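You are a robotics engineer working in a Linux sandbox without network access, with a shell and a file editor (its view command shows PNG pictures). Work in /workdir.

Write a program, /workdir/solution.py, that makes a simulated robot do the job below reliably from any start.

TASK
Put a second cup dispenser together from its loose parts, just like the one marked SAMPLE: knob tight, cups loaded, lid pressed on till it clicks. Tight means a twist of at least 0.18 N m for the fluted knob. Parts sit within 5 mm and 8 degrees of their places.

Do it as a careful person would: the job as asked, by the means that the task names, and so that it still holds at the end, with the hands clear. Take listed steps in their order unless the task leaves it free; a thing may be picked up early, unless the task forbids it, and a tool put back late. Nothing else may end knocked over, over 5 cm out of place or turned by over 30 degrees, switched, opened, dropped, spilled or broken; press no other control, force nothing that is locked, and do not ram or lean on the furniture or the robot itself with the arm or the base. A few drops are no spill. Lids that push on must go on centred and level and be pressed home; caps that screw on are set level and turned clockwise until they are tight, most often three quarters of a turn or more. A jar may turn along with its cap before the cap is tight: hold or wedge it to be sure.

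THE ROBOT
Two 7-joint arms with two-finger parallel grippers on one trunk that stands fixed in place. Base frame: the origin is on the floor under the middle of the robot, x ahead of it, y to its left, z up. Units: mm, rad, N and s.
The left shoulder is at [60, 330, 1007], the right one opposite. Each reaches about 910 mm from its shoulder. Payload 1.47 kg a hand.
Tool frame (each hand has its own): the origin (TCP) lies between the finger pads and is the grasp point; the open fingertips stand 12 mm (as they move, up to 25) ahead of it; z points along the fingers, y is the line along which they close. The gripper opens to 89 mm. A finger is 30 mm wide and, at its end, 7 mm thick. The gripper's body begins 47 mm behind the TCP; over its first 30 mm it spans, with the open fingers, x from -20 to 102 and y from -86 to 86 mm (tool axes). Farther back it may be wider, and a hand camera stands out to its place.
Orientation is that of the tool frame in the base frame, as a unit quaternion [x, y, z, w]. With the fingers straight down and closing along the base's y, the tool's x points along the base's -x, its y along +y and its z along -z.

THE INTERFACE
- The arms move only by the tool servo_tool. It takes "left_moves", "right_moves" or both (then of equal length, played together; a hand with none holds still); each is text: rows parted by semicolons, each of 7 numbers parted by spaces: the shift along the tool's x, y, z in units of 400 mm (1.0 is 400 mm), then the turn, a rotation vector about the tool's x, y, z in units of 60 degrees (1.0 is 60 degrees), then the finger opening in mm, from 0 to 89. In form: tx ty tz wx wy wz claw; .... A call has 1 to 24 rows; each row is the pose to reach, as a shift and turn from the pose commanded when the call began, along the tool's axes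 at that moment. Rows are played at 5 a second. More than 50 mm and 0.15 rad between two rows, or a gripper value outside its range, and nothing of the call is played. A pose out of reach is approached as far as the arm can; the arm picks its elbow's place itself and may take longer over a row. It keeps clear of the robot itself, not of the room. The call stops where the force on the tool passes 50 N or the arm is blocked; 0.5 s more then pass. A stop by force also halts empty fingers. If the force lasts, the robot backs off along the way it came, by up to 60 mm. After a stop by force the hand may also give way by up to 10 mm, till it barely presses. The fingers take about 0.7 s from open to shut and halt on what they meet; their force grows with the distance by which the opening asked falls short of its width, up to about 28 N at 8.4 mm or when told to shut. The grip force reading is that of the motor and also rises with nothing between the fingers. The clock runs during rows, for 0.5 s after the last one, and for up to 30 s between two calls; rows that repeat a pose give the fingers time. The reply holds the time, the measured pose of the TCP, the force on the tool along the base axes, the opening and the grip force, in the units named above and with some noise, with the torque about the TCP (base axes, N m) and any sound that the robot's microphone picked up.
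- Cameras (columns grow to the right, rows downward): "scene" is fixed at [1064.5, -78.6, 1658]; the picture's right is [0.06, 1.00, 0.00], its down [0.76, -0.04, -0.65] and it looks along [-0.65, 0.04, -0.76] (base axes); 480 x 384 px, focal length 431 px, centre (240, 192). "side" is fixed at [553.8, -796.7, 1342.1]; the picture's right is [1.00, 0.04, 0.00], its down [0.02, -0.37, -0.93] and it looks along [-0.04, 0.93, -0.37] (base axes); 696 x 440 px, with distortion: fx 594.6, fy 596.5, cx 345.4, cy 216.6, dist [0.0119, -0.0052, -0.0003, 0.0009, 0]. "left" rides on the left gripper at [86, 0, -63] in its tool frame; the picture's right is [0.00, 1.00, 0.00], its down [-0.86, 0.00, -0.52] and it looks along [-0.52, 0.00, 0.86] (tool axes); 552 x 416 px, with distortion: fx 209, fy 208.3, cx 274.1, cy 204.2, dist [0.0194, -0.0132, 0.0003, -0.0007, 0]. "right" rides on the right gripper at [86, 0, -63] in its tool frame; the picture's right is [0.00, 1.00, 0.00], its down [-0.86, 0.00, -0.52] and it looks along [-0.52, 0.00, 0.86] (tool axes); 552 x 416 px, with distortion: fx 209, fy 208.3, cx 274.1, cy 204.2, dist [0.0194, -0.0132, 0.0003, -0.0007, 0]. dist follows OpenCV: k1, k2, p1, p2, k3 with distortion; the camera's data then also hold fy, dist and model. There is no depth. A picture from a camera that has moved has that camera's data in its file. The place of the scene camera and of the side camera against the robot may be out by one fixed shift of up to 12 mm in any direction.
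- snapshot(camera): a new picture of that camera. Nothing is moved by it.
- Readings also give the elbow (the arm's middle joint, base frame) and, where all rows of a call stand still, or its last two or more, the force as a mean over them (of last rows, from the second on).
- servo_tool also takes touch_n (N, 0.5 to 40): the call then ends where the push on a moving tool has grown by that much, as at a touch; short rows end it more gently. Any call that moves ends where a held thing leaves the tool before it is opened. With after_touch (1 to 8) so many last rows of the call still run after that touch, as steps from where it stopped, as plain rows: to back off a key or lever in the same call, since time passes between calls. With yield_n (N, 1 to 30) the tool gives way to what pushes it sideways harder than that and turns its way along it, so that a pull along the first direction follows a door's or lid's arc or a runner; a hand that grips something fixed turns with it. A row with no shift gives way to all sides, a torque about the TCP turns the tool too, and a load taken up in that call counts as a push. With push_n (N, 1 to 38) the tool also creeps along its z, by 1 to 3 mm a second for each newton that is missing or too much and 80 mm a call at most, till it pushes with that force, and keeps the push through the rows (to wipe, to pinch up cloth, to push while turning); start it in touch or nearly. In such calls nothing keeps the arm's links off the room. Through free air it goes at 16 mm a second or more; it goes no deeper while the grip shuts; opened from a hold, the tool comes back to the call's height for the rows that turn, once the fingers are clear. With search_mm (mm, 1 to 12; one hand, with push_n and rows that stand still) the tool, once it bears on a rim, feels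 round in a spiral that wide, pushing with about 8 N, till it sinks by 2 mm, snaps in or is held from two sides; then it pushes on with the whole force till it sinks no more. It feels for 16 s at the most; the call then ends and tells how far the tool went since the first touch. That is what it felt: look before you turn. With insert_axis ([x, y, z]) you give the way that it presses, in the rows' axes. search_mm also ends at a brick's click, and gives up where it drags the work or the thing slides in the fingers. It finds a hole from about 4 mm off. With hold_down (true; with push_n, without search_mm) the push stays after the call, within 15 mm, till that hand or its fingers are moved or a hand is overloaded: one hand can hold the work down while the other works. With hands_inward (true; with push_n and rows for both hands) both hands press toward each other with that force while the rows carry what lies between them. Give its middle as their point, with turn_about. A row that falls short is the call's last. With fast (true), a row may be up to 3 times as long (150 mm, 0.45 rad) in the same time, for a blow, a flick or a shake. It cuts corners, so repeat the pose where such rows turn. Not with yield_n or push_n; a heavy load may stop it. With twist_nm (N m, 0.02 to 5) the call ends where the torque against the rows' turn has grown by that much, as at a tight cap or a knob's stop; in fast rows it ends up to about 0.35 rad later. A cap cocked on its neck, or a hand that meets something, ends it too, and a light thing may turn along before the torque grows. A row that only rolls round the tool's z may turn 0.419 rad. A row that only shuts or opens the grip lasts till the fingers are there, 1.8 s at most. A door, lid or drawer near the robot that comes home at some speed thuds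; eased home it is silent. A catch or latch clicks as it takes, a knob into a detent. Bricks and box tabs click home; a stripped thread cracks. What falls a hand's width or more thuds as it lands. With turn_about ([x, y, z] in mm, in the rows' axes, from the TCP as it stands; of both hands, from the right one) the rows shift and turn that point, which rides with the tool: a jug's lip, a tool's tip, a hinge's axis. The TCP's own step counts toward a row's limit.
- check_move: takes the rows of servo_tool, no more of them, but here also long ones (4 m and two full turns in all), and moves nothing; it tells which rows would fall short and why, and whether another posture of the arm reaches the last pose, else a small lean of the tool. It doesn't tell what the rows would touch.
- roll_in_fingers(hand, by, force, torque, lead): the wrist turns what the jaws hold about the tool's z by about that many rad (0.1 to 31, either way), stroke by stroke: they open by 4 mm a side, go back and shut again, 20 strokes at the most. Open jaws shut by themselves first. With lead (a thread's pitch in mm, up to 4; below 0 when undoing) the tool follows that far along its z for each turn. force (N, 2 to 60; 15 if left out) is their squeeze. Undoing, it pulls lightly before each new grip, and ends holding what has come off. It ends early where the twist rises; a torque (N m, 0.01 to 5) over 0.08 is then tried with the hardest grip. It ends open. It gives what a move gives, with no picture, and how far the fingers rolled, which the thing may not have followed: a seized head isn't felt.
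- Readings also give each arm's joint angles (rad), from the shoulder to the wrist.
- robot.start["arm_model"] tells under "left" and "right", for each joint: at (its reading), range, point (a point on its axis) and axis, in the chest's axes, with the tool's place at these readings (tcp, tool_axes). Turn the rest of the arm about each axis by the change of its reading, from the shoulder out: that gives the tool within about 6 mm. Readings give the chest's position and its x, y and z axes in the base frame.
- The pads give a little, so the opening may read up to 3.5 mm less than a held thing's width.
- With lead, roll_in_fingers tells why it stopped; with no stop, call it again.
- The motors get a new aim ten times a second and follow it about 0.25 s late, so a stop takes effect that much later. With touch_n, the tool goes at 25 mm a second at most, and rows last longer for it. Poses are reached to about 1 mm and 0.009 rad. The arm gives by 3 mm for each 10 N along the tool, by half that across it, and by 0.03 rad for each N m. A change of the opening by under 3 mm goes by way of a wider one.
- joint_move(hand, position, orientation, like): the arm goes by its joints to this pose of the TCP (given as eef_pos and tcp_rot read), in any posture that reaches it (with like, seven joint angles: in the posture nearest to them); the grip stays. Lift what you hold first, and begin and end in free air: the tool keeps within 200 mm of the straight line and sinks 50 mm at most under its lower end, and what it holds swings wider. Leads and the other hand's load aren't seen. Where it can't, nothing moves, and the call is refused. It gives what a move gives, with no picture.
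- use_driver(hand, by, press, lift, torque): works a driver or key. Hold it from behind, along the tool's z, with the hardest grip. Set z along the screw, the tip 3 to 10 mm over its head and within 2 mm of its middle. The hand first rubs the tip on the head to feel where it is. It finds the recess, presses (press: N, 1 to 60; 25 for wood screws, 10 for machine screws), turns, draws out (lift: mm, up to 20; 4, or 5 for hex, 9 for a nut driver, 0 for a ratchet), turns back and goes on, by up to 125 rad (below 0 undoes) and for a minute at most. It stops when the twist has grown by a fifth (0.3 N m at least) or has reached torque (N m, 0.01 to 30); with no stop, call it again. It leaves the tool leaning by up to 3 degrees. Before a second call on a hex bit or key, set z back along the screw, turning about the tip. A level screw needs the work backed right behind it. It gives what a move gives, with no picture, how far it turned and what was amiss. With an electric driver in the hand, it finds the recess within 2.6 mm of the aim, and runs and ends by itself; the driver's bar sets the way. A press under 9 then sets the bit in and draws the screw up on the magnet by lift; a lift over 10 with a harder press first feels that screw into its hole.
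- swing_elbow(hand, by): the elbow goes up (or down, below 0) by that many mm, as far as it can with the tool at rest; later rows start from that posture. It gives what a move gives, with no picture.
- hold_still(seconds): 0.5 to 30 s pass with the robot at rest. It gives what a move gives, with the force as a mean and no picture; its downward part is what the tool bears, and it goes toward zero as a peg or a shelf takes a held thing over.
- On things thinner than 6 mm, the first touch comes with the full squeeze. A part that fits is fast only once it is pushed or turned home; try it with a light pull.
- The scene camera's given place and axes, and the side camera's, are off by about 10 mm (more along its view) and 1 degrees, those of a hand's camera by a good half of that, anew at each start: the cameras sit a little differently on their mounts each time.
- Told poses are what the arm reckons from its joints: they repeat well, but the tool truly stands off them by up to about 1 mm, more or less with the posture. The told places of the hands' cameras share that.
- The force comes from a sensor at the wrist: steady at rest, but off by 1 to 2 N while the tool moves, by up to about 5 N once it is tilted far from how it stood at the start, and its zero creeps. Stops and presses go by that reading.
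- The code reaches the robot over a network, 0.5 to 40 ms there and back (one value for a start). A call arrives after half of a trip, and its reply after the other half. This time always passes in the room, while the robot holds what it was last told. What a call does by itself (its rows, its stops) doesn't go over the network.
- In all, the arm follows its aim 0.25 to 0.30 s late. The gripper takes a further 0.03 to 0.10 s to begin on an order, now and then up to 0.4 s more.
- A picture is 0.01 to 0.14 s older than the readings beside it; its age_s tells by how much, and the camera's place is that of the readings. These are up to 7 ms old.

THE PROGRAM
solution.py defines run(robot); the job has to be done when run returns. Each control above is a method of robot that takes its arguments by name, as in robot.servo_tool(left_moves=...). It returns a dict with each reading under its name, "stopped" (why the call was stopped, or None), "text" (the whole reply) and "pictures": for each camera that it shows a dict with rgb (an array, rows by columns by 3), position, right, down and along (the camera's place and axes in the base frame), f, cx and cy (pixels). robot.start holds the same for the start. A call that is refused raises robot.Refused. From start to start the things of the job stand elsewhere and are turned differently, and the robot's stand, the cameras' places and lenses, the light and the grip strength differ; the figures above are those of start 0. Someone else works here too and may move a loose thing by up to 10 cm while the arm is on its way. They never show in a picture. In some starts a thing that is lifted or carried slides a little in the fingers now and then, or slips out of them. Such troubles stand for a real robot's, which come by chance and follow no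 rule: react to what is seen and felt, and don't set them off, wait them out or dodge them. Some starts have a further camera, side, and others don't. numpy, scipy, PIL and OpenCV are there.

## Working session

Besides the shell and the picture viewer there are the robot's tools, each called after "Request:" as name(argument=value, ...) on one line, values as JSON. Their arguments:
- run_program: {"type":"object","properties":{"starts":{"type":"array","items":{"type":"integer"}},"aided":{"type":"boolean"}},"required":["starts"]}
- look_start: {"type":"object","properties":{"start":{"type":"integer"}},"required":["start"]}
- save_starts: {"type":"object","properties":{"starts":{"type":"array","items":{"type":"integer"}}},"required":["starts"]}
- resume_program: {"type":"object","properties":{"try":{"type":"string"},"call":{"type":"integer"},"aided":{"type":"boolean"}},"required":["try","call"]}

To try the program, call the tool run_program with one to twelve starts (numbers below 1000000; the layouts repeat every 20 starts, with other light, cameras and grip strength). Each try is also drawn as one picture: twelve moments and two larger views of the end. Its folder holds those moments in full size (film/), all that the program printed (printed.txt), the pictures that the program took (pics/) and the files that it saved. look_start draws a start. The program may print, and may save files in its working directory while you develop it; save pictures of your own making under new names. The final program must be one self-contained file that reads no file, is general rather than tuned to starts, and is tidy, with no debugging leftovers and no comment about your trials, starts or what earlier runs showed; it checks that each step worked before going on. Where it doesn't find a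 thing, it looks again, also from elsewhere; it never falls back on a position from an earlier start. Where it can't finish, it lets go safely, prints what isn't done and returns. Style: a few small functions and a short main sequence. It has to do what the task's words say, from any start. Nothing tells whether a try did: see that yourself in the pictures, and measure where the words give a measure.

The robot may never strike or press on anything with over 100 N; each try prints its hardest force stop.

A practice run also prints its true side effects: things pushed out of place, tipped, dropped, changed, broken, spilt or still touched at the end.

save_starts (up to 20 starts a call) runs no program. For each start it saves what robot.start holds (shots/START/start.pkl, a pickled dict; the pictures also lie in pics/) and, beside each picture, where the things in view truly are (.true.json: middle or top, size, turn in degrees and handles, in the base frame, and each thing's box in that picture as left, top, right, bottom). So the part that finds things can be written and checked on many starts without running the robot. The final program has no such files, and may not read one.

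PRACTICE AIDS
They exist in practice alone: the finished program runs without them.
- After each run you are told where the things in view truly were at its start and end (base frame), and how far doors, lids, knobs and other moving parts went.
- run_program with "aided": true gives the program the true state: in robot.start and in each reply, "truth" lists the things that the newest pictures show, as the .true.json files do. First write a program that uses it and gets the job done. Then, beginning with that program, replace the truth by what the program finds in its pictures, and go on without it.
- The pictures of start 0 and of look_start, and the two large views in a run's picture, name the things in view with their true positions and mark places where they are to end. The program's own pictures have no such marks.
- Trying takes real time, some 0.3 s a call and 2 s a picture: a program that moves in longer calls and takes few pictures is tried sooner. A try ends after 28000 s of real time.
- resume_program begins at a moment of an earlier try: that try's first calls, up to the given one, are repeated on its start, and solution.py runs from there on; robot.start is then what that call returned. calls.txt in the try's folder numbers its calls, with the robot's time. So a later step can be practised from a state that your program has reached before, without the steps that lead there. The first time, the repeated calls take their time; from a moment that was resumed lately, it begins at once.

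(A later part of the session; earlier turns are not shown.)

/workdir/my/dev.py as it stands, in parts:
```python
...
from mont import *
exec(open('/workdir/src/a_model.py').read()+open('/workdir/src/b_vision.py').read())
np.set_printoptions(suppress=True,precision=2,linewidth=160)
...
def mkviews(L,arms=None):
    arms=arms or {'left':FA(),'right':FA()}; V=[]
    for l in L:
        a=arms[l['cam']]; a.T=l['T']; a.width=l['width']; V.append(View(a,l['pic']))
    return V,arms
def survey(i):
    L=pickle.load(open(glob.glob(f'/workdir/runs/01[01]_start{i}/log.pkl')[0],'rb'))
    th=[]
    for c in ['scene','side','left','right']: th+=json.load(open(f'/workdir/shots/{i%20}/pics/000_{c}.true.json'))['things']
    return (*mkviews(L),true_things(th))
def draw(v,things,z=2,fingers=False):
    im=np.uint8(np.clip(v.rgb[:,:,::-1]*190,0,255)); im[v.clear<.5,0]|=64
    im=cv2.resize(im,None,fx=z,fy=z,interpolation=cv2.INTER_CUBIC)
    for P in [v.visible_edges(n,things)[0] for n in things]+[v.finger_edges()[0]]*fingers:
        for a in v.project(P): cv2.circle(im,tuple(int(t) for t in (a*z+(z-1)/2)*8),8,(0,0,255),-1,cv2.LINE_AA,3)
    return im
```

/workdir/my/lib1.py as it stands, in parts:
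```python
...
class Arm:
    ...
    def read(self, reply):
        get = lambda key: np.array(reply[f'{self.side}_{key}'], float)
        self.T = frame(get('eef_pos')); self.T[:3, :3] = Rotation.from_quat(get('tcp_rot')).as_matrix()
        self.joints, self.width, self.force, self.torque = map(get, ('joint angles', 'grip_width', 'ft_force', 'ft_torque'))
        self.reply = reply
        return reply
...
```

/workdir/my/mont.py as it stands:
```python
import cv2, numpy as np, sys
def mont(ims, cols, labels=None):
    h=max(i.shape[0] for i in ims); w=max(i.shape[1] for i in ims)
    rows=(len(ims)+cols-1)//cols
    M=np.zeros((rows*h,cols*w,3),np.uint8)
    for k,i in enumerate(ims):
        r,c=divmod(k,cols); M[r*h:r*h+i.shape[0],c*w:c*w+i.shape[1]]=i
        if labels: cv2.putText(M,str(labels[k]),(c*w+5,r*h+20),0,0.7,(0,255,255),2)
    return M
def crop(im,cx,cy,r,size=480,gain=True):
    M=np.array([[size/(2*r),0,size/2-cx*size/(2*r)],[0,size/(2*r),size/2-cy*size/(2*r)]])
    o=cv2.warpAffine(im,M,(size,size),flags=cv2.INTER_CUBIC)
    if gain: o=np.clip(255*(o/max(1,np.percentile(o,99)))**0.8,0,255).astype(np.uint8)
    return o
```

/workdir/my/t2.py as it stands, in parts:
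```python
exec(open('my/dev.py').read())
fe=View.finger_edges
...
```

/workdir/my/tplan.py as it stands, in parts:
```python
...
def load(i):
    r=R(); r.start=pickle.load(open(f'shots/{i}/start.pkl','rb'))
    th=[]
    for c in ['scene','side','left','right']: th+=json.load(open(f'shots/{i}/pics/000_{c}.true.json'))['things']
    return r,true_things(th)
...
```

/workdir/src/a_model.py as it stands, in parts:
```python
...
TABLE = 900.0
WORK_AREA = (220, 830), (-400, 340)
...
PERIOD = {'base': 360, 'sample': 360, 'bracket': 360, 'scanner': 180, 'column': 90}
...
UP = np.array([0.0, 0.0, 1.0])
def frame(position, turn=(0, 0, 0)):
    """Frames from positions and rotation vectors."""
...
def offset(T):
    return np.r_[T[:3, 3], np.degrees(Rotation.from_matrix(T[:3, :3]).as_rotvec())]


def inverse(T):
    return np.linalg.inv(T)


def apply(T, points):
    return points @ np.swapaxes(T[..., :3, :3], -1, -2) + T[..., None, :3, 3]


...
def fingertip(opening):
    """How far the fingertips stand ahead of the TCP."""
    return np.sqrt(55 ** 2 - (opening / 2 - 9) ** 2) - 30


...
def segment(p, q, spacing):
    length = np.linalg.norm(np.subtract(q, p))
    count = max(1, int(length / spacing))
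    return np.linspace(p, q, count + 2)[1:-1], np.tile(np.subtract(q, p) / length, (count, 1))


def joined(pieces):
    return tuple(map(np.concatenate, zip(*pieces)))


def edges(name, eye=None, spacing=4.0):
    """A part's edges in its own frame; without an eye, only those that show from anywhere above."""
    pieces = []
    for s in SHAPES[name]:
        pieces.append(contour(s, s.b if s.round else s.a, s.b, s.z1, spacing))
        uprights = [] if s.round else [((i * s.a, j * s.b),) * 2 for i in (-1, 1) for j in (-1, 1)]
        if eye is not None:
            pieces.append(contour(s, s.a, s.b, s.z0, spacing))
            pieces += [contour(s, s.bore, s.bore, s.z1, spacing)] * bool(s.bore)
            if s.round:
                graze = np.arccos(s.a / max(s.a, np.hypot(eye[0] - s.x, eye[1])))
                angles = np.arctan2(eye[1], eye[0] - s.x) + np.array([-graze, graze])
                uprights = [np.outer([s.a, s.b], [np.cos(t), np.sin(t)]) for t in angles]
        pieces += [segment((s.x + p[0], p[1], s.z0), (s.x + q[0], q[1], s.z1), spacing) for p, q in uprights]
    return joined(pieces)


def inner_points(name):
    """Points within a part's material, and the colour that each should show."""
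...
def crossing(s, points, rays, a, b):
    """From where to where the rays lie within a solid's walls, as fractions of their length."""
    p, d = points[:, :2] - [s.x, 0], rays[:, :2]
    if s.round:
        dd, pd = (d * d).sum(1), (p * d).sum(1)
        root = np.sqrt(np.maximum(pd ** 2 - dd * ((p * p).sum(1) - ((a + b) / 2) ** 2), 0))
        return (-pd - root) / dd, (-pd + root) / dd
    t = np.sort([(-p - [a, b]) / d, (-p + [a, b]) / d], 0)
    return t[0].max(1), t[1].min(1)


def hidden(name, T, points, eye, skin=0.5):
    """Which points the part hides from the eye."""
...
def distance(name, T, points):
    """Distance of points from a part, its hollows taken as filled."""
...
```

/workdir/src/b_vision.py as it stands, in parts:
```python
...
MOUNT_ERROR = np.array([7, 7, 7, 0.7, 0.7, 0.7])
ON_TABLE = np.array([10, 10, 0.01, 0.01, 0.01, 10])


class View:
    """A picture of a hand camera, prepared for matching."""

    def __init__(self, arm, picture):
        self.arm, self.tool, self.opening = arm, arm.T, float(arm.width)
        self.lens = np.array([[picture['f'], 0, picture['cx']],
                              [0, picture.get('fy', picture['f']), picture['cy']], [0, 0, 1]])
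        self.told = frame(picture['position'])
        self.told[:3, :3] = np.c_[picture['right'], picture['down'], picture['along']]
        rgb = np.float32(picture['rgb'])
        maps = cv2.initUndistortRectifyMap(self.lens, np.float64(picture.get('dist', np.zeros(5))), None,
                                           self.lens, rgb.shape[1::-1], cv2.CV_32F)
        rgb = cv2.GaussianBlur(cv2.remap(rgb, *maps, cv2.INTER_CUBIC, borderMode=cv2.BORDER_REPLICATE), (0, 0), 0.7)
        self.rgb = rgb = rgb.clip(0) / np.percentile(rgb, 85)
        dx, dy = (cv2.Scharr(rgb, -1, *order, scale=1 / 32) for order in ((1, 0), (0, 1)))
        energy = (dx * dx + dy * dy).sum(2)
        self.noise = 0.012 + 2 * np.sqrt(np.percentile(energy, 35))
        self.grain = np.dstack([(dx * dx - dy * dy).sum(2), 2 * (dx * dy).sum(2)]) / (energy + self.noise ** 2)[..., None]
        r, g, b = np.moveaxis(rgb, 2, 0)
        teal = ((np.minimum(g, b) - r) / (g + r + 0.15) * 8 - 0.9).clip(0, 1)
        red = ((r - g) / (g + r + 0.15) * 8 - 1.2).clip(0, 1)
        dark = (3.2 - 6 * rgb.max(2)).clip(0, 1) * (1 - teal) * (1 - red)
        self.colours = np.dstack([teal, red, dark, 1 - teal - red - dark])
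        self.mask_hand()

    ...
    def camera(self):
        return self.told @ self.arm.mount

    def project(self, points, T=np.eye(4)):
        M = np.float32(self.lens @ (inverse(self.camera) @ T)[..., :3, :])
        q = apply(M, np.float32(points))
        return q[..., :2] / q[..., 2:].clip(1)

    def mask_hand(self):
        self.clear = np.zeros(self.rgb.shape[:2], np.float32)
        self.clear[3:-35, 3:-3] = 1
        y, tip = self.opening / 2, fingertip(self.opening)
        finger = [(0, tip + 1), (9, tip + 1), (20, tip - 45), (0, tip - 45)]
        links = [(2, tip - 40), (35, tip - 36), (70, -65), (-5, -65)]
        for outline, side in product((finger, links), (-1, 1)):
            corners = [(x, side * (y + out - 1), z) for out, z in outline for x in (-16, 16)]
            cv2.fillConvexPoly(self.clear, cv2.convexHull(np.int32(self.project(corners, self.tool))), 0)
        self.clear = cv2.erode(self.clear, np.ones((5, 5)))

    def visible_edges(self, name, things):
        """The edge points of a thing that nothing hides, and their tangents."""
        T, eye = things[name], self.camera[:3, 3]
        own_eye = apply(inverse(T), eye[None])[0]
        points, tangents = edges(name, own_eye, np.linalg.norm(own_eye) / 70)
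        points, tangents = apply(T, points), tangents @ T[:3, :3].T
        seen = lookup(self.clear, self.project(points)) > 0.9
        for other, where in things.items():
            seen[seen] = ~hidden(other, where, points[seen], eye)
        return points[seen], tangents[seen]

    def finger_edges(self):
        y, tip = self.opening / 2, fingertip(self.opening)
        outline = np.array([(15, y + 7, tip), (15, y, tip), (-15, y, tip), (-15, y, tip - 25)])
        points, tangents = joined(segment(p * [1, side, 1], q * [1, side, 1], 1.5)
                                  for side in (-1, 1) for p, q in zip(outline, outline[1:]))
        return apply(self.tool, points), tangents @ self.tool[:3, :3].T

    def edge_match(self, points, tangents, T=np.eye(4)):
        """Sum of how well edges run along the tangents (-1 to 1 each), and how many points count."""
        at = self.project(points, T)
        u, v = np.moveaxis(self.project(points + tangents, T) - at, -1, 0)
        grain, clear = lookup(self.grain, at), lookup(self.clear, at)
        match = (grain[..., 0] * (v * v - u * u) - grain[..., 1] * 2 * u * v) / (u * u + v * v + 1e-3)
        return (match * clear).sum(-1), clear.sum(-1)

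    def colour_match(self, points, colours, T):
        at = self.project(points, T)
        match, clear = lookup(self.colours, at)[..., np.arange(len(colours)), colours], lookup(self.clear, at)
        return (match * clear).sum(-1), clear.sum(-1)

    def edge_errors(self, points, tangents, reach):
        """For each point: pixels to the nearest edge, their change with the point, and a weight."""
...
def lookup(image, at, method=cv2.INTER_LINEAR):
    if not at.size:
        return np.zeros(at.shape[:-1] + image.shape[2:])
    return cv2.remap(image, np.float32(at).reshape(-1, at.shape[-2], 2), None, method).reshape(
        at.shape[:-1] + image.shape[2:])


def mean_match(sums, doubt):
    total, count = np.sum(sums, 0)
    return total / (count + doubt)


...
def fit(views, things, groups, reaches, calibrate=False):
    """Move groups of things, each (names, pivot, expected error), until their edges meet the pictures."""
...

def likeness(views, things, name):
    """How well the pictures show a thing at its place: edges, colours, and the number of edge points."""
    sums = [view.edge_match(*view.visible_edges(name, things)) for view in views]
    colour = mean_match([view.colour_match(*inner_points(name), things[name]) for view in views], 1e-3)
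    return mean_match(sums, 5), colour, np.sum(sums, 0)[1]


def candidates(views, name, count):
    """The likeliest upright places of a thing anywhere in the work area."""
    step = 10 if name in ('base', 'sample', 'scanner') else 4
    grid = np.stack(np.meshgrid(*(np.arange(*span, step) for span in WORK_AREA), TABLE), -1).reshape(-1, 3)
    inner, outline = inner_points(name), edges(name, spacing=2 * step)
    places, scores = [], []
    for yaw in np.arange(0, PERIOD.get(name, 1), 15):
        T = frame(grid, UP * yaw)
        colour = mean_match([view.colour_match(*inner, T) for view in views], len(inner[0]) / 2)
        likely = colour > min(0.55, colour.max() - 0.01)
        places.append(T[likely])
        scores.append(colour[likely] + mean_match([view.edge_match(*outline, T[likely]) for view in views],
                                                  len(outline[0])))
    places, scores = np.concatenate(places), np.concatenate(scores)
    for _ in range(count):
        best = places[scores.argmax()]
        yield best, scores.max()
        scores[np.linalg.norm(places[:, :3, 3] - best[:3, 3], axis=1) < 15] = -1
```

View /workdir/my/a.png

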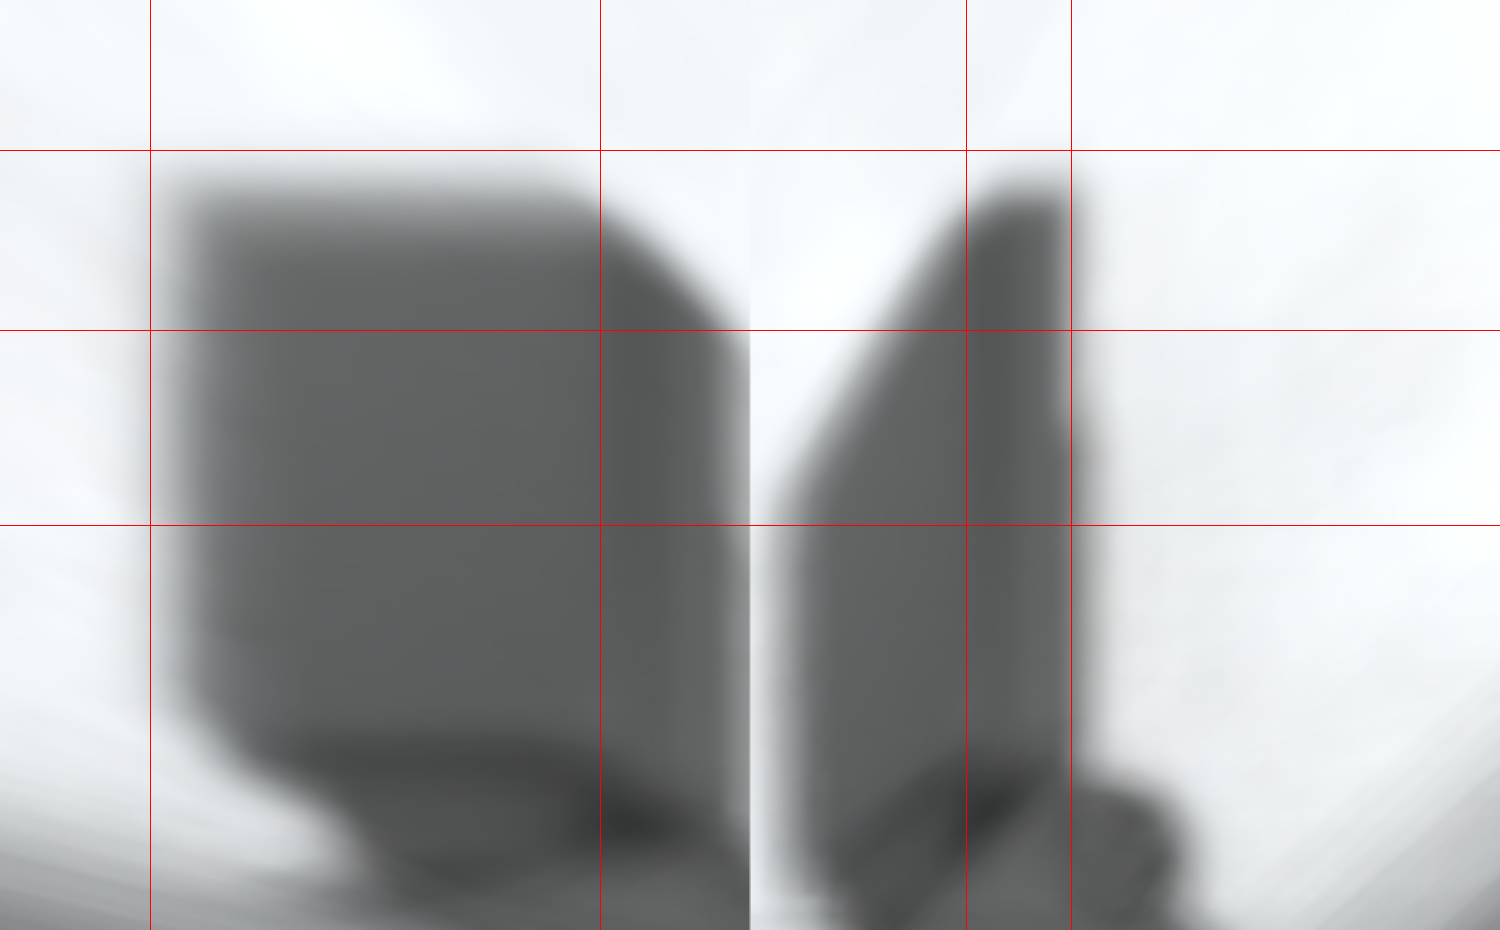

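```bash
cd /workdir; python3 - <<'EOF'
s=open('src/b_vision.py').read()
s=s.replace("""        y, tip = self.opening / 2, fingertip(self.opening)
        outline = np.array([(15, y + 7, tip), (15, y, tip), (-15, y, tip), (-15, y, tip - 25)])
        points, tangents = joined(segment(p * [1, side, 1], q * [1, side, 1], 1.5)
                                  for side in (-1, 1) for p, q in zip(outline, outline[1:]))
""","""        outline = FINGER + [0, self.opening / 2, fingertip(self.opening)]
        points, tangents = joined(segment(p * [1, side, 1], q * [1, side, 1], 1.0)
                                  for side in (-1, 1) for p, q in outline)
""")
s=s.replace("""ON_TABLE = np.array([10, 10, 0.01, 0.01, 0.01, 10])
""","""ON_TABLE = np.array([10, 10, 0.01, 0.01, 0.01, 10])
# Straight pieces of a finger's outline in the tool's axes, from the middle of its tip's inner edge.
FINGER = np.array([[(15, 7.2, -15), (15, 7.2, -3)], [(15, 6.5, -2.2), (15, 2, -2.2)],
                   [(13, 0.7, -2.2), (-13, 0.7, -2.2)], [(-15, 0.7, -5), (-15, 0.7, -30)]])
""")
open('src/b_vision.py','w').write(s)
s=open('src/a_model.py').read()
s=s.replace("pieces += [segment((s.x + p[0], p[1], s.z0), (s.x + q[0], q[1], s.z1), spacing) for p, q in uprights]","pieces += [segment((s.x + p[0], p[1], s.z0), (s.x + q[0], q[1], s.z1), spacing) for p, q in uprights]")
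s=s.replace("        dd, pd = (d * d).sum(1), (p * d).sum(1)\n","        dd, pd = (d * d).sum(1) + 1e-9, (p * d).sum(1)\n")
open('src/a_model.py','w').write(s)
EOF
cat > my/t3.py <<'EOF'
exec(open('my/dev.py').read())
fe=View.finger_edges
out=[]
for i in range(20,40):
    V,arms,tr=survey(i); th=dict(tr); t0=time.time()
    View.finger_edges=lambda s:(np.zeros((0,3)),np.zeros((0,3)))
    g=lambda ns:[([n],th[n],ON_TABLE*[.05,.05,1,1,1,.1]) for n in ns if n in th]
    fit(V,th,g(['base','bracket','knob','tube']),[10,8,6,4],True)
    fit(V,th,g([n for n in th if n not in('sample','scanner')]),[4,3,2,2,2],True)
    for a in arms.values():
        row=[]
        for side in(1,-1):
            for (p,q),ax in zip(FINGER,(1,2,2,0)):
                E=[]
                for v in V:
                    if v.arm is not a: continue
                    o=[0,v.opening/2,fingertip(v.opening)]; P,T=segment((p+o)*[1,side,1],(q+o)*[1,side,1],1.)
                    e,ch,w=v.edge_errors(apply(v.tool,P),T@v.tool[:3,:3].T,5); d=(ch@v.tool[:3,:3])[:,ax]*(side if ax==1 else 1)
                    E+=list((e/d)[w>.3])
                row.append(np.median(E))
        out.append(row)
out=np.array(out); print(np.nanmean(out,0),np.nanstd(out,0),np.nanmean(out[::2],0),np.nanmean(out[1::2],0),sep='\n')
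EOF
python3 my/t3.py
```

```text
[ 0.92  0.18  0.43  0.22  0.06  0.24  1.91 -1.83]
[0.71 1.02 1.66 1.46 0.85 1.09 1.08 1.64]
[ 1.    0.18  0.38  0.34  0.11  0.18  1.92 -1.88]
[ 0.85  0.19  0.49  0.11  0.02  0.29  1.9  -1.78]<string>:121: RuntimeWarning: invalid value encountered in divide
```

```bash
cd /workdir; cat > my/t4.py <<'EOF'
import sys,re
src=open('my/t3.py').read().replace("V,arms,tr=survey(i);","V,arms,tr=survey(i); [v.lens.__iadd__(np.array([[0,0,D],[0,0,D],[0,0,0]])) for v in V];").replace("    for a in arms.values():","    LK.append([likeness(V,th,n)[0] for n in ('base','bracket','tube')]); MM+=[offset(a.mount) for a in arms.values()]\n    for a in arms.values():")
D=float(sys.argv[1]); LK=[]; MM=[]
exec(src); print(D,np.mean(LK,0).round(4).tolist(),np.mean(MM,0),np.std(MM,0))
EOF
(python3 my/t4.py -0.5 2>/dev/null > /tmp/a.txt & python3 my/t4.py 0.5 2>/dev/null > /tmp/b.txt; wait; cat /tmp/a.txt /tmp/b.txt; python3 my/t4.py 0 2>/dev/null)
```

```text
[ 0.7   0.68  1.25 -0.55  0.72  0.71  1.46 -0.64]
[0.82 0.99 1.42 1.57 0.8  1.05 1.19 1.66]
[ 0.85  0.69  1.16 -0.33  0.77  0.63  1.53 -0.66]
[ 0.55  0.67  1.35 -0.77  0.67  0.77  1.39 -0.61]
-0.5 [0.6602, 0.7634, 0.8349] [-0.06 -0.39 -1.46  0.12 -0.04  0.02] [3.22 3.1  7.14 0.4  0.27 0.33]
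[ 1.09 -0.34 -0.44  0.95 -0.57 -0.29  2.3  -3.06]
[0.81 1.07 1.44 1.29 0.76 1.06 1.05 1.49]
[ 1.05 -0.38 -0.31  1.06 -0.58 -0.32  2.38 -3.13]
[ 1.13 -0.3  -0.58  0.84 -0.55 -0.26  2.23 -2.98]
0.5 [0.6593, 0.7636, 0.8364] [ 1.39  0.68 -1.68  0.01  0.01  0.02] [3.25 3.13 7.17 0.39 0.28 0.34]
[ 0.92  0.18  0.43  0.22  0.06  0.24  1.91 -1.83]
[0.71 1.02 1.66 1.46 0.85 1.09 1.08 1.64]
[ 1.    0.18  0.38  0.34  0.11  0.18  1.92 -1.88]
[ 0.85  0.19  0.49  0.11  0.02  0.29  1.9  -1.78]
0.0 [0.6598, 0.7633, 0.8367] [ 0.65  0.15 -1.56  0.07 -0.02  0.02] [3.21 3.13 7.17 0.39 0.27 0.34]
```

```bash
cd /workdir; python3 - <<'EOF'
s=open('src/b_vision.py').read()
s=s.replace("""[[picture['f'], 0, picture['cx']],
                              [0, picture.get('fy', picture['f']), picture['cy']], [0, 0, 1]]""","""[[picture['f'], 0, picture['cx'] - 0.5],
                              [0, picture.get('fy', picture['f']), picture['cy'] - 0.5], [0, 0, 1]]""")
s=s.replace("""[[(15, 7.2, -15), (15, 7.2, -3)], [(15, 6.5, -2.2), (15, 2, -2.2)],
                   [(13, 0.7, -2.2), (-13, 0.7, -2.2)], [(-15, 0.7, -5), (-15, 0.7, -30)]]""","""[[(15, 7.9, -15), (15, 7.9, -3)], [(15, 6.5, -1.5), (15, 2, -1.5)],
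                   [(13, 0.35, -1.5), (-13, 0.35, -1.5)], [(-15, 0.35, -5), (-15, 0.35, -30)]]""")
s=s[:s.index('def likeness')]
s+='''def likeness(views, things, name):
    """How well the pictures show a thing at its place (about 0.2 to 0.9), and how many points tell."""
    edge_sums, colour_sums = [], []
    for view in views:
        edge_sums.append(view.edge_match(*view.visible_edges(name, things)))
        points, colours = inner_points(name)
        seen = view.unhidden(apply(things[name], points), things, name)
        colour_sums.append(view.colour_match(points[seen], colours[seen], things[name]))
    return mean_match(edge_sums, 5), mean_match(colour_sums, 1e-3), np.sum(edge_sums, 0)[1]


def grid(*axes):
    return np.stack(np.meshgrid(*axes), -1).reshape(-1, len(axes))


def find_mount(views):
    """Shift a camera until the fingers stand where its pictures show them."""
    shifts = grid(np.arange(-14, 14.1), np.arange(-14, 14.1), np.arange(-26, 26.1, 2))
    score = sum(view.edge_match(*view.finger_edges(), frame(-shifts @ view.told[:3, :3].T))[0] for view in views)
    views[0].arm.mount = frame(shifts[score.argmax()])
    fit(views, {}, [], (3, 2), calibrate=True)
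    for view in views:
        view.mask_hand()


def candidates(views, name, things, count=5):
    """The likeliest upright places of a thing anywhere in the work area that are still free."""
    step = 10 if name in ('base', 'sample', 'scanner') else 4
    spots = grid(*(np.arange(*span, step) for span in WORK_AREA), TABLE)
    for other, where in things.items():
        spots = spots[distance(other, where, spots + 8 * UP) > 8]
    inner, outline = inner_points(name), edges(name, spacing=2 * step)
    places, scores = [], []
    for yaw in np.arange(0, PERIOD.get(name, 1), 15):
        T = frame(spots, UP * yaw)
        colour = mean_match([view.colour_match(*inner, T) for view in views], len(inner[0]) / 2)
        likely = colour > 0.7 * colour.max()
        places.append(T[likely])
        scores.append(colour[likely] + mean_match([view.edge_match(*outline, T[likely]) for view in views],
                                                  len(outline[0])))
    places, scores = np.concatenate(places), np.concatenate(scores)
    for _ in range(count):
        best = places[scores.argmax()]
        yield best
        scores[np.linalg.norm(places[:, :3, 3] - best[:3, 3], axis=1) < 15] = -1

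'''
s=s.replace("""        seen = lookup(self.clear, self.project(points)) > 0.9
        for other, where in things.items():
            seen[seen] = ~hidden(other, where, points[seen], eye)
        return points[seen], tangents[seen]
""","""        seen = self.unhidden(points, things)
        return points[seen], tangents[seen]

    def unhidden(self, points, things, ignore=None):
        seen = lookup(self.clear, self.project(points)) > 0.9
        for name, T in things.items():
            if name != ignore:
                seen[seen] = ~hidden(name, T, points[seen], self.camera[:3, 3])
        return seen
""")
s=s.replace("        return (match * clear).sum(-1), clear.sum(-1)\n\n    def colour_match","        return (match * clear).sum(-1), clear.sum(-1)\n\n    def colour_match")
open('src/b_vision.py','w').write(s)
EOF
cat > my/t5.py <<'EOF'
exec(open('my/dev.py').read())
# fingers are masked out of edge_match: allow them
em=View.edge_match
for i in map(int,sys.argv[1:]):
    V,arms,tr=survey(i); t0=time.time()
    for a in arms.values():
        vs=[v for v in V if v.arm is a]
        for v in vs: v.clear[:]=1
        find_mount(vs)
    print(i,offset(arms['left'].mount),offset(arms['right'].mount),round(time.time()-t0,1))
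    th={}
    for n in ['base','sample','bracket','tube','knob','scanner','cups','collar','lid','dish','column']:
        R=[]
        for T in candidates(V,n,{k:v for k,v in th.items() if k not in('collar','lid','dish')}):
            t=dict(th); t[n]=T
            fit(V,t,[([n],T,ON_TABLE)],(7,5,3,2) if n in('base','sample','scanner') else (3,2,2)); e,c,k=likeness(V,t,n); R.append((e*c**.5,e,c,t[n]))
        R.sort(key=lambda r:-r[0]); th[n]=R[0][3]
        def who(T):
            d={k:np.linalg.norm((T-v)[:3,3]) for k,v in tr.items()}; k=min(d,key=d.get)
            return f'{k}{d[k]:.0f}' if d[k]<30 else '-'
        print('  ',n,' | '.join(f'{who(T)} {e:.2f} {c:.2f}' for s,e,c,T in R))
        if n=='base': fit(V,th,[([n],th[n],ON_TABLE)],(5,3,2),True)
    print(round(time.time()-t0,1))
EOF
python3 my/t5.py 20 30 34
```

```text
20 [ 1.72  0.01 -5.75 -0.06 -0.01 -0.34] [ 3.24 -4.7  -2.84  0.14  0.04 -0.02] 1.3
   base base1 0.67 0.79 | sample1 0.44 0.57 | - 0.29 0.73 | base23 0.25 0.76 | - 0.24 0.72
   sample sample0 0.55 0.59 | sample17 0.16 0.53 | sample23 0.11 0.55 | sample20 0.07 0.58 | - 0.07 0.50
   bracket bracket1 0.76 0.74 | bracket14 0.38 0.59 | bracket17 0.38 0.55 | - 0.06 0.64 | - 0.02 0.53
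   tube tube1 0.73 0.80 | tube16 0.13 0.58 | - 0.11 0.59 | - 0.08 0.60 | tube15 0.06 0.57
   knob knob1 0.72 0.90 | - 0.18 0.97 | - 0.10 0.85 | - 0.05 0.95 | - 0.04 0.97
   scanner - 0.17 0.85 | - 0.13 0.87 | - 0.09 0.89 | - 0.03 0.91 | - 0.03 0.93
   cups cups0 0.66 0.42 | - 0.14 0.47 | - 0.12 0.58 | - 0.08 0.50 | - 0.05 0.57
   collar collar5 0.56 0.96 | collar10 0.40 0.94 | dish2 0.39 0.92 | lid13 0.35 1.00 | dish15 0.24 0.97
   lid lid0 0.62 1.00 | dish5 0.40 0.94 | collar4 0.37 0.93 | collar15 0.30 0.99 | collar16 0.24 0.96
   dish dish2 0.65 0.94 | lid7 0.41 1.00 | collar10 0.39 0.89 | dish14 0.31 0.96 | collar4 0.60 0.00
   column column1 0.59 0.99 | column18 0.28 0.97 | column22 0.25 1.00 | column20 0.19 0.98 | column28 0.19 0.94
24.5
30 [ 0.69  2.99 -7.98 -0.12 -0.14 -0.41] [ 0.68  1.77 -4.62 -0.01  0.16  0.2 ] 0.8
   base base1 0.59 0.94 | base9 0.35 0.93 | - 0.30 0.93 | base20 0.27 0.92 | - 0.17 0.88
   sample sample1 0.60 0.55 | sample15 0.25 0.48 | sample16 0.24 0.51 | bracket17 0.18 0.50 | lid3 0.18 0.48
   bracket bracket3 0.73 0.86 | bracket12 0.53 0.75 | - 0.16 0.58 | - 0.11 0.48 | - 0.08 0.32
   tube tube2 0.84 0.82 | tube14 0.24 0.57 | - 0.08 0.57 | - 0.06 0.57 | - 0.04 0.56
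   knob knob2 0.70 0.98 | - 0.21 0.98 | - 0.15 0.98 | - 0.09 0.94 | - 0.09 1.00
   scanner - 0.69 0.83 | - 0.51 0.80 | - 0.43 0.81 | - 0.11 0.86 | - 0.09 0.88
   cups cups1 0.69 0.37 | - 0.15 0.49 | lid25 0.13 0.50 | collar8 0.12 0.39 | - 0.07 0.51
   collar collar5 0.56 0.95 | dish2 0.52 0.96 | collar10 0.42 0.93 | dish13 0.40 0.97 | lid4 0.37 1.00
   lid lid1 0.69 1.00 | dish5 0.53 0.96 | collar21 0.34 1.00 | collar6 0.34 0.94 | dish13 0.31 0.96
   dish dish2 0.66 0.94 | dish13 0.47 0.96 | lid4 0.45 1.00 | collar10 0.44 0.91 | collar5 0.61 0.00
   column column1 0.54 1.00 | column20 0.21 0.97 | - 0.20 0.97 | column20 0.20 0.91 | column25 0.18 0.98
16.9
34 [3.96 1.4  1.6  0.02 0.19 0.39] [ 1.98 -5.25 -4.17  0.13  0.09  0.13] 0.8
   base base2 0.62 0.96 | base11 0.42 0.95 | base12 0.33 0.95 | - 0.31 0.95 | base20 0.24 0.88
   sample sample1 0.65 0.54 | sample10 0.33 0.51 | sample17 0.22 0.51 | collar6 0.18 0.46 | sample24 0.10 0.47
   bracket bracket4 0.67 0.77 | bracket8 0.56 0.71 | - 0.15 0.67 | - 0.03 0.24 | - -0.01 0.32
   tube tube1 0.82 0.77 | tube13 0.30 0.53 | - 0.29 0.52 | lid20 0.18 0.52 | dish29 0.12 0.52
   knob knob2 0.68 0.97 | - 0.12 0.80 | - 0.10 0.92 | - 0.10 0.80 | - 0.09 0.80
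   scanner scanner1 0.54 0.63 | - 0.40 0.90 | - 0.38 0.89 | - 0.39 0.80 | - 0.29 0.84
   cups cups0 0.66 0.47 | - 0.11 0.52 | - 0.08 0.61 | - 0.08 0.57 | - 0.04 0.62
   collar collar1 0.56 0.89 | dish1 0.45 0.93 | lid3 0.42 1.00 | dish17 0.38 0.97 | lid13 0.31 1.00
   lid lid1 0.68 1.00 | dish4 0.45 0.93 | dish15 0.30 0.99 | lid17 0.24 1.00 | lid16 0.24 1.00
   dish dish1 0.70 0.90 | lid4 0.45 1.00 | dish16 0.43 0.95 | collar5 0.42 0.84 | lid13 0.34 1.00
   column column1 0.50 1.00 | - 0.30 0.96 | - 0.20 0.97 | - 0.19 0.98 | column22 0.15 1.00
17.3<string>:121: RuntimeWarning: invalid value encountered in divide
```

```bash
cd /workdir; cat > my/t6.py <<'EOF'
exec(open('my/dev.py').read())
L=pickle.load(open('runs/004_start14/log.pkl','rb'))[4:]
for l in L: l['T']=frame(l['p']); l['T'][:3,:3]=l['R']
V,arms=mkviews(L); th=survey(34)[2]
for a in arms.values():
    vs=[v for v in V if v.arm is a and v.opening>85][:6]
    for v in vs: v.clear[:]=1
    find_mount(vs)
g=lambda ns:[([n],th[n],ON_TABLE*[.1,.1,1,1,1,.1]) for n in ns if n in th]
fit(V,th,g(['base','bracket','knob','tube']),[6,4,3],True)
fit(V,th,g(th),[3,2,2],True)
print([offset(a.mount) for a in arms.values()])
pickle.dump(([a.mount for a in arms.values()],th),open('my/cal14.pkl','wb'))
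ims=[]
for n in ['collar','dish','lid','cups','knob','tube']:
    sc=[len(v.visible_edges(n,th)[0]) for v in V]
    for k in np.argsort(sc)[::-1][:2]:
        v=V[k]; P=v.project(v.visible_edges(n,th)[0]); c=(P.max(0)+P.min(0))/2; r=np.ptp(P,axis=0).max()/2+8
        raw=cv2.resize(np.uint8(np.clip(v.rgb[:,:,::-1]*190,0,255)),None,fx=4,fy=4,interpolation=cv2.INTER_CUBIC)
        ims+=[crop(raw,*(c*4),r*4,400),crop(draw(v,th,4),*(c*4),r*4,400,False)]
cv2.imwrite('my/a.png',mont(ims,4))
EOF
python3 my/t6.py
```

```text
[array([-3.1 ,  8.31,  7.09, -0.26, -0.4 ,  0.25]), array([ 4.4 ,  1.4 , -3.43,  0.47,  0.35,  0.09])]<string>:121: RuntimeWarning: invalid value encountered in divide
```

View /workdir/my/a.png

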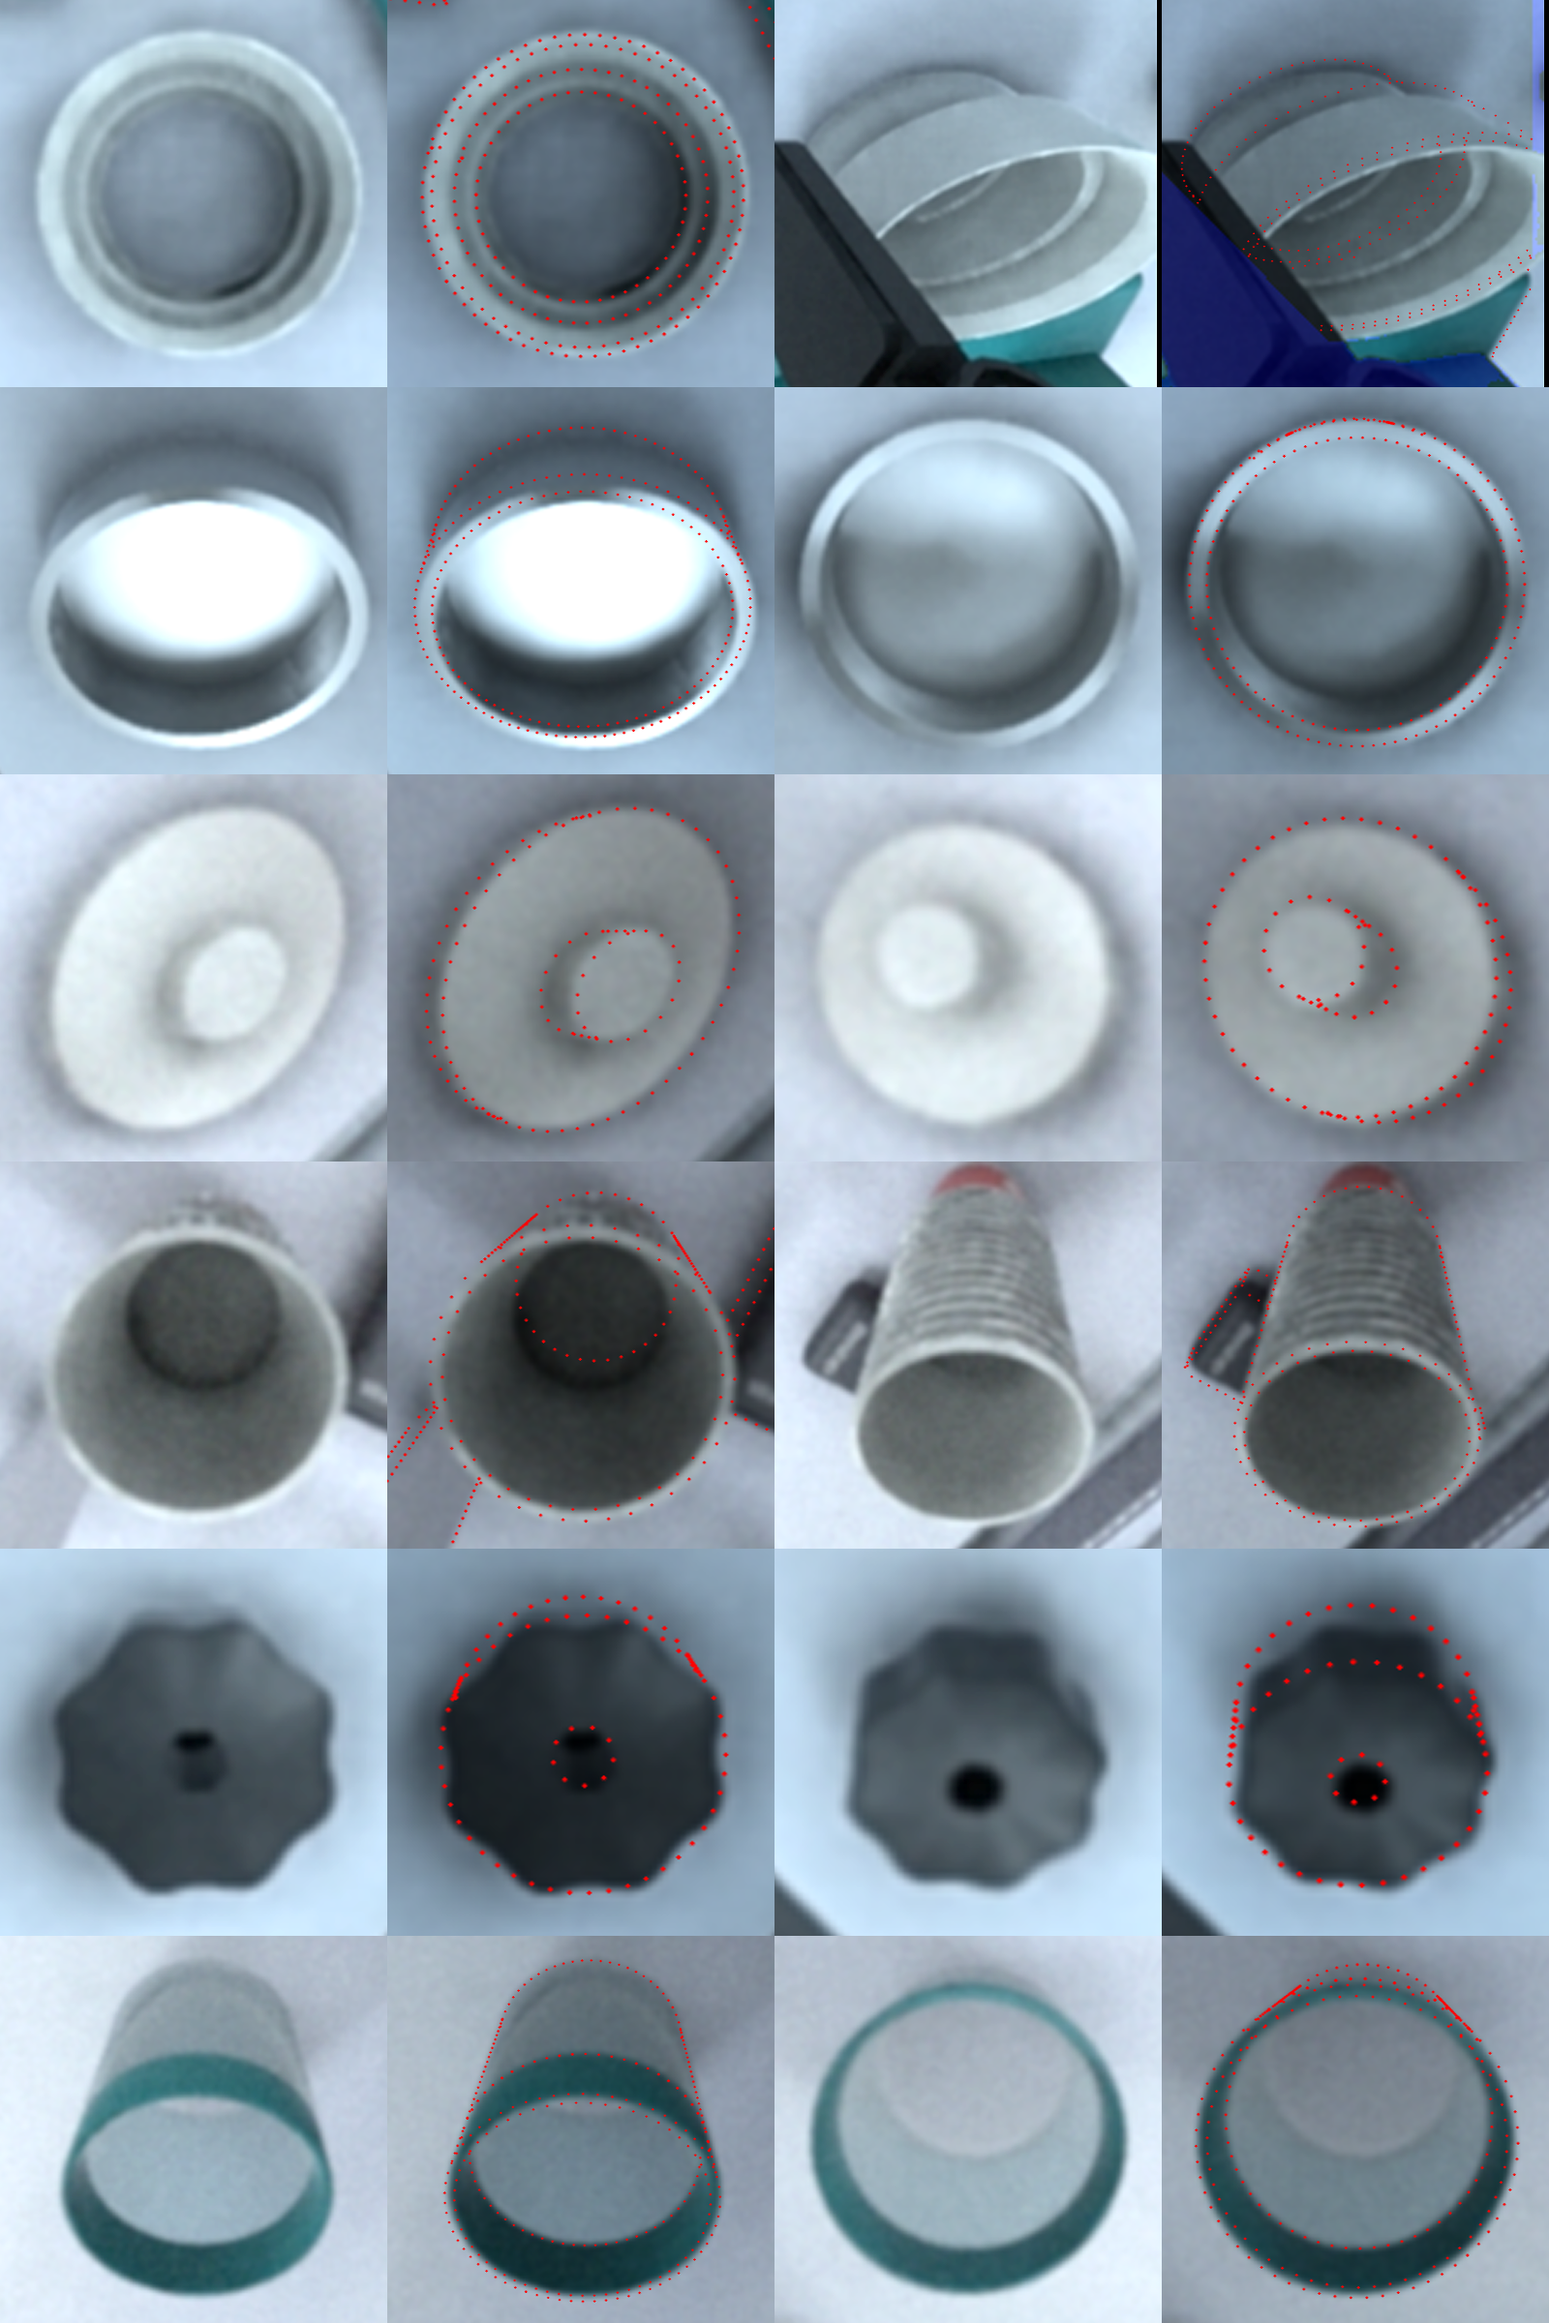

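```bash
cd /workdir; cat > my/t7.py <<'EOF'
exec(open('my/dev.py').read())
L=pickle.load(open('runs/004_start14/log.pkl','rb'))[4:]
for l in L: l['T']=frame(l['p']); l['T'][:3,:3]=l['R']
V,arms=mkviews(L); ims=[]
for a in arms.values():
    vs=[v for v in V if v.arm is a and v.opening>85][:6]
    for v in vs: v.clear[:]=1
    find_mount(vs); print(offset(a.mount),[v.opening for v in vs]); ims.append(draw(vs[0],{},2,True)[400:])
cv2.imwrite('my/a.png',mont(ims,1))
EOF
python3 my/t7.py
```

```text
[-4.1   8.27  7.84 -0.18 -0.22 -0.23] [88.8, 88.8, 88.8, 88.8, 88.8, 88.8]
[ 4.38 -0.22 -4.2  -0.02  0.4   0.56] [88.8, 88.8, 88.8, 88.8, 88.8, 88.8]
```

View /workdir/my/a.png

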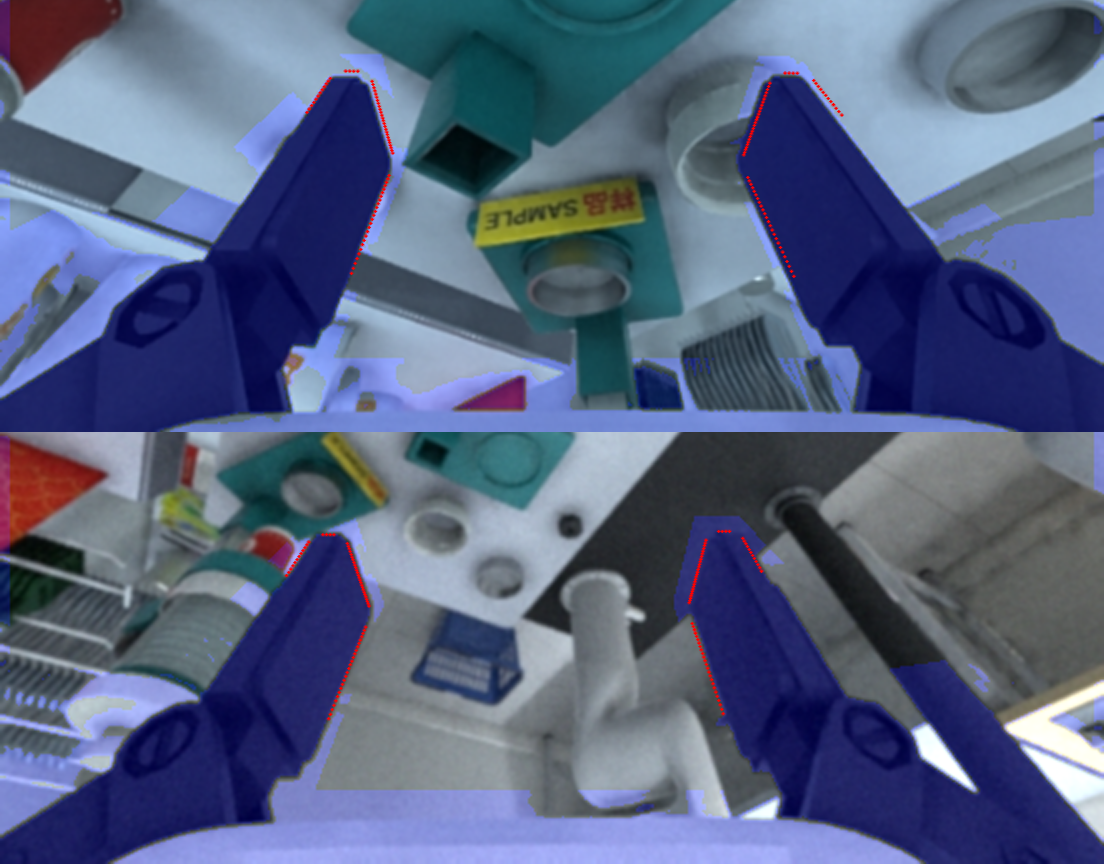

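```bash
cd /workdir; python3 - <<'EOF'
s=open('src/b_vision.py').read()
s=s.replace("""        self.grain = np.dstack([(dx * dx - dy * dy).sum(2), 2 * (dx * dy).sum(2)]) / (energy + self.noise ** 2)[..., None]
""","""        scale = cv2.dilate(energy, np.ones((3, 3))) + self.noise ** 2
        self.grain = np.dstack([(dx * dx - dy * dy).sum(2) / scale, 2 * (dx * dy).sum(2) / scale])
""")
s=s.replace("fit(views, {}, [], (3, 2), calibrate=True)","fit(views, {}, [], (5, 4, 3, 2), calibrate=True)")
open('src/b_vision.py','w').write(s)
EOF
python3 my/t7.py; python3 my/t6.py 2>/dev/null
cat > my/t8.py <<'EOF'
exec(open('my/dev.py').read())
L=pickle.load(open('runs/004_start14/log.pkl','rb'))[4:]
for l in L: l['T']=frame(l['p']); l['T'][:3,:3]=l['R']
V,arms=mkviews(L); M,th=pickle.load(open('my/cal14.pkl','rb'))
for a,m in zip(arms.values(),M): a.mount=m
for v in V: v.mask_hand()
ims=[]
for n,(r0,r1,z0,z1) in [('collar',(15,40,-5,42)),('dish',(15,40,-5,42)),('lid',(5,38,-5,42)),('knob',(1,25,-5,42)),('tube',(15,40,40,87)),('cups',(10,35,95,142)),('bracket',(20,42,-5,42))]:
    R,Z=np.arange(r0,r1,.25),np.arange(z1,z0,-.25); S=np.zeros((2,len(Z),len(R))); W=S+1e-3
    for v in V:
        eye=apply(inverse(th[n]),v.camera[None,:3,3])[0]
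        if np.linalg.norm(eye-[0,0,z1])>230: continue
        for h in(0,1):
            t=np.arctan2(eye[1],eye[0])+h*np.pi+np.linspace(-1.5,1.5,24)
            P=np.stack(np.broadcast_arrays(R[None,:,None]*np.cos(t),R[None,:,None]*np.sin(t),Z[:,None,None]),-1); T=np.c_[-np.sin(t),np.cos(t),0*t]
            a,b=v.edge_match(P,T,th[n]); S[h]+=a; W[h]+=b
    for h in(0,1):
        im=cv2.applyColorMap(np.uint8(np.clip(S[h]/W[h]/.8,0,1)**2*255),cv2.COLORMAP_INFERNO); im=cv2.resize(im,None,fx=2,fy=2)
        for r in range(r0,r1):
            if r%5==0: cv2.line(im,((r-r0)*8,0),((r-r0)*8,400),(90,90,90)); cv2.putText(im,str(r),((r-r0)*8,370),0,.4,(255,255,255))
        for z in range(z0,z1):
            if z%5==0: cv2.line(im,(0,(z1-z)*8),(400,(z1-z)*8),(90,90,90)); cv2.putText(im,str(z),(0,(z1-z)*8),0,.4,(255,255,255))
        cv2.putText(im,n+(' near',' far')[h],(30,15),0,.5,(0,255,0)); ims.append(im)
cv2.imwrite('my/b.png',mont(ims,6))
EOF
python3 my/t8.py
```

```text
[-4.01  8.68  7.07 -0.14 -0.01  0.16] [88.8, 88.8, 88.8, 88.8, 88.8, 88.8]
[ 4.42 -0.19 -4.21 -0.01  0.4   0.59] [88.8, 88.8, 88.8, 88.8, 88.8, 88.8]
[array([-3.08,  8.32,  7.08, -0.26, -0.41,  0.25]), array([ 4.37,  1.42, -3.4 ,  0.47,  0.36,  0.09])]
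```

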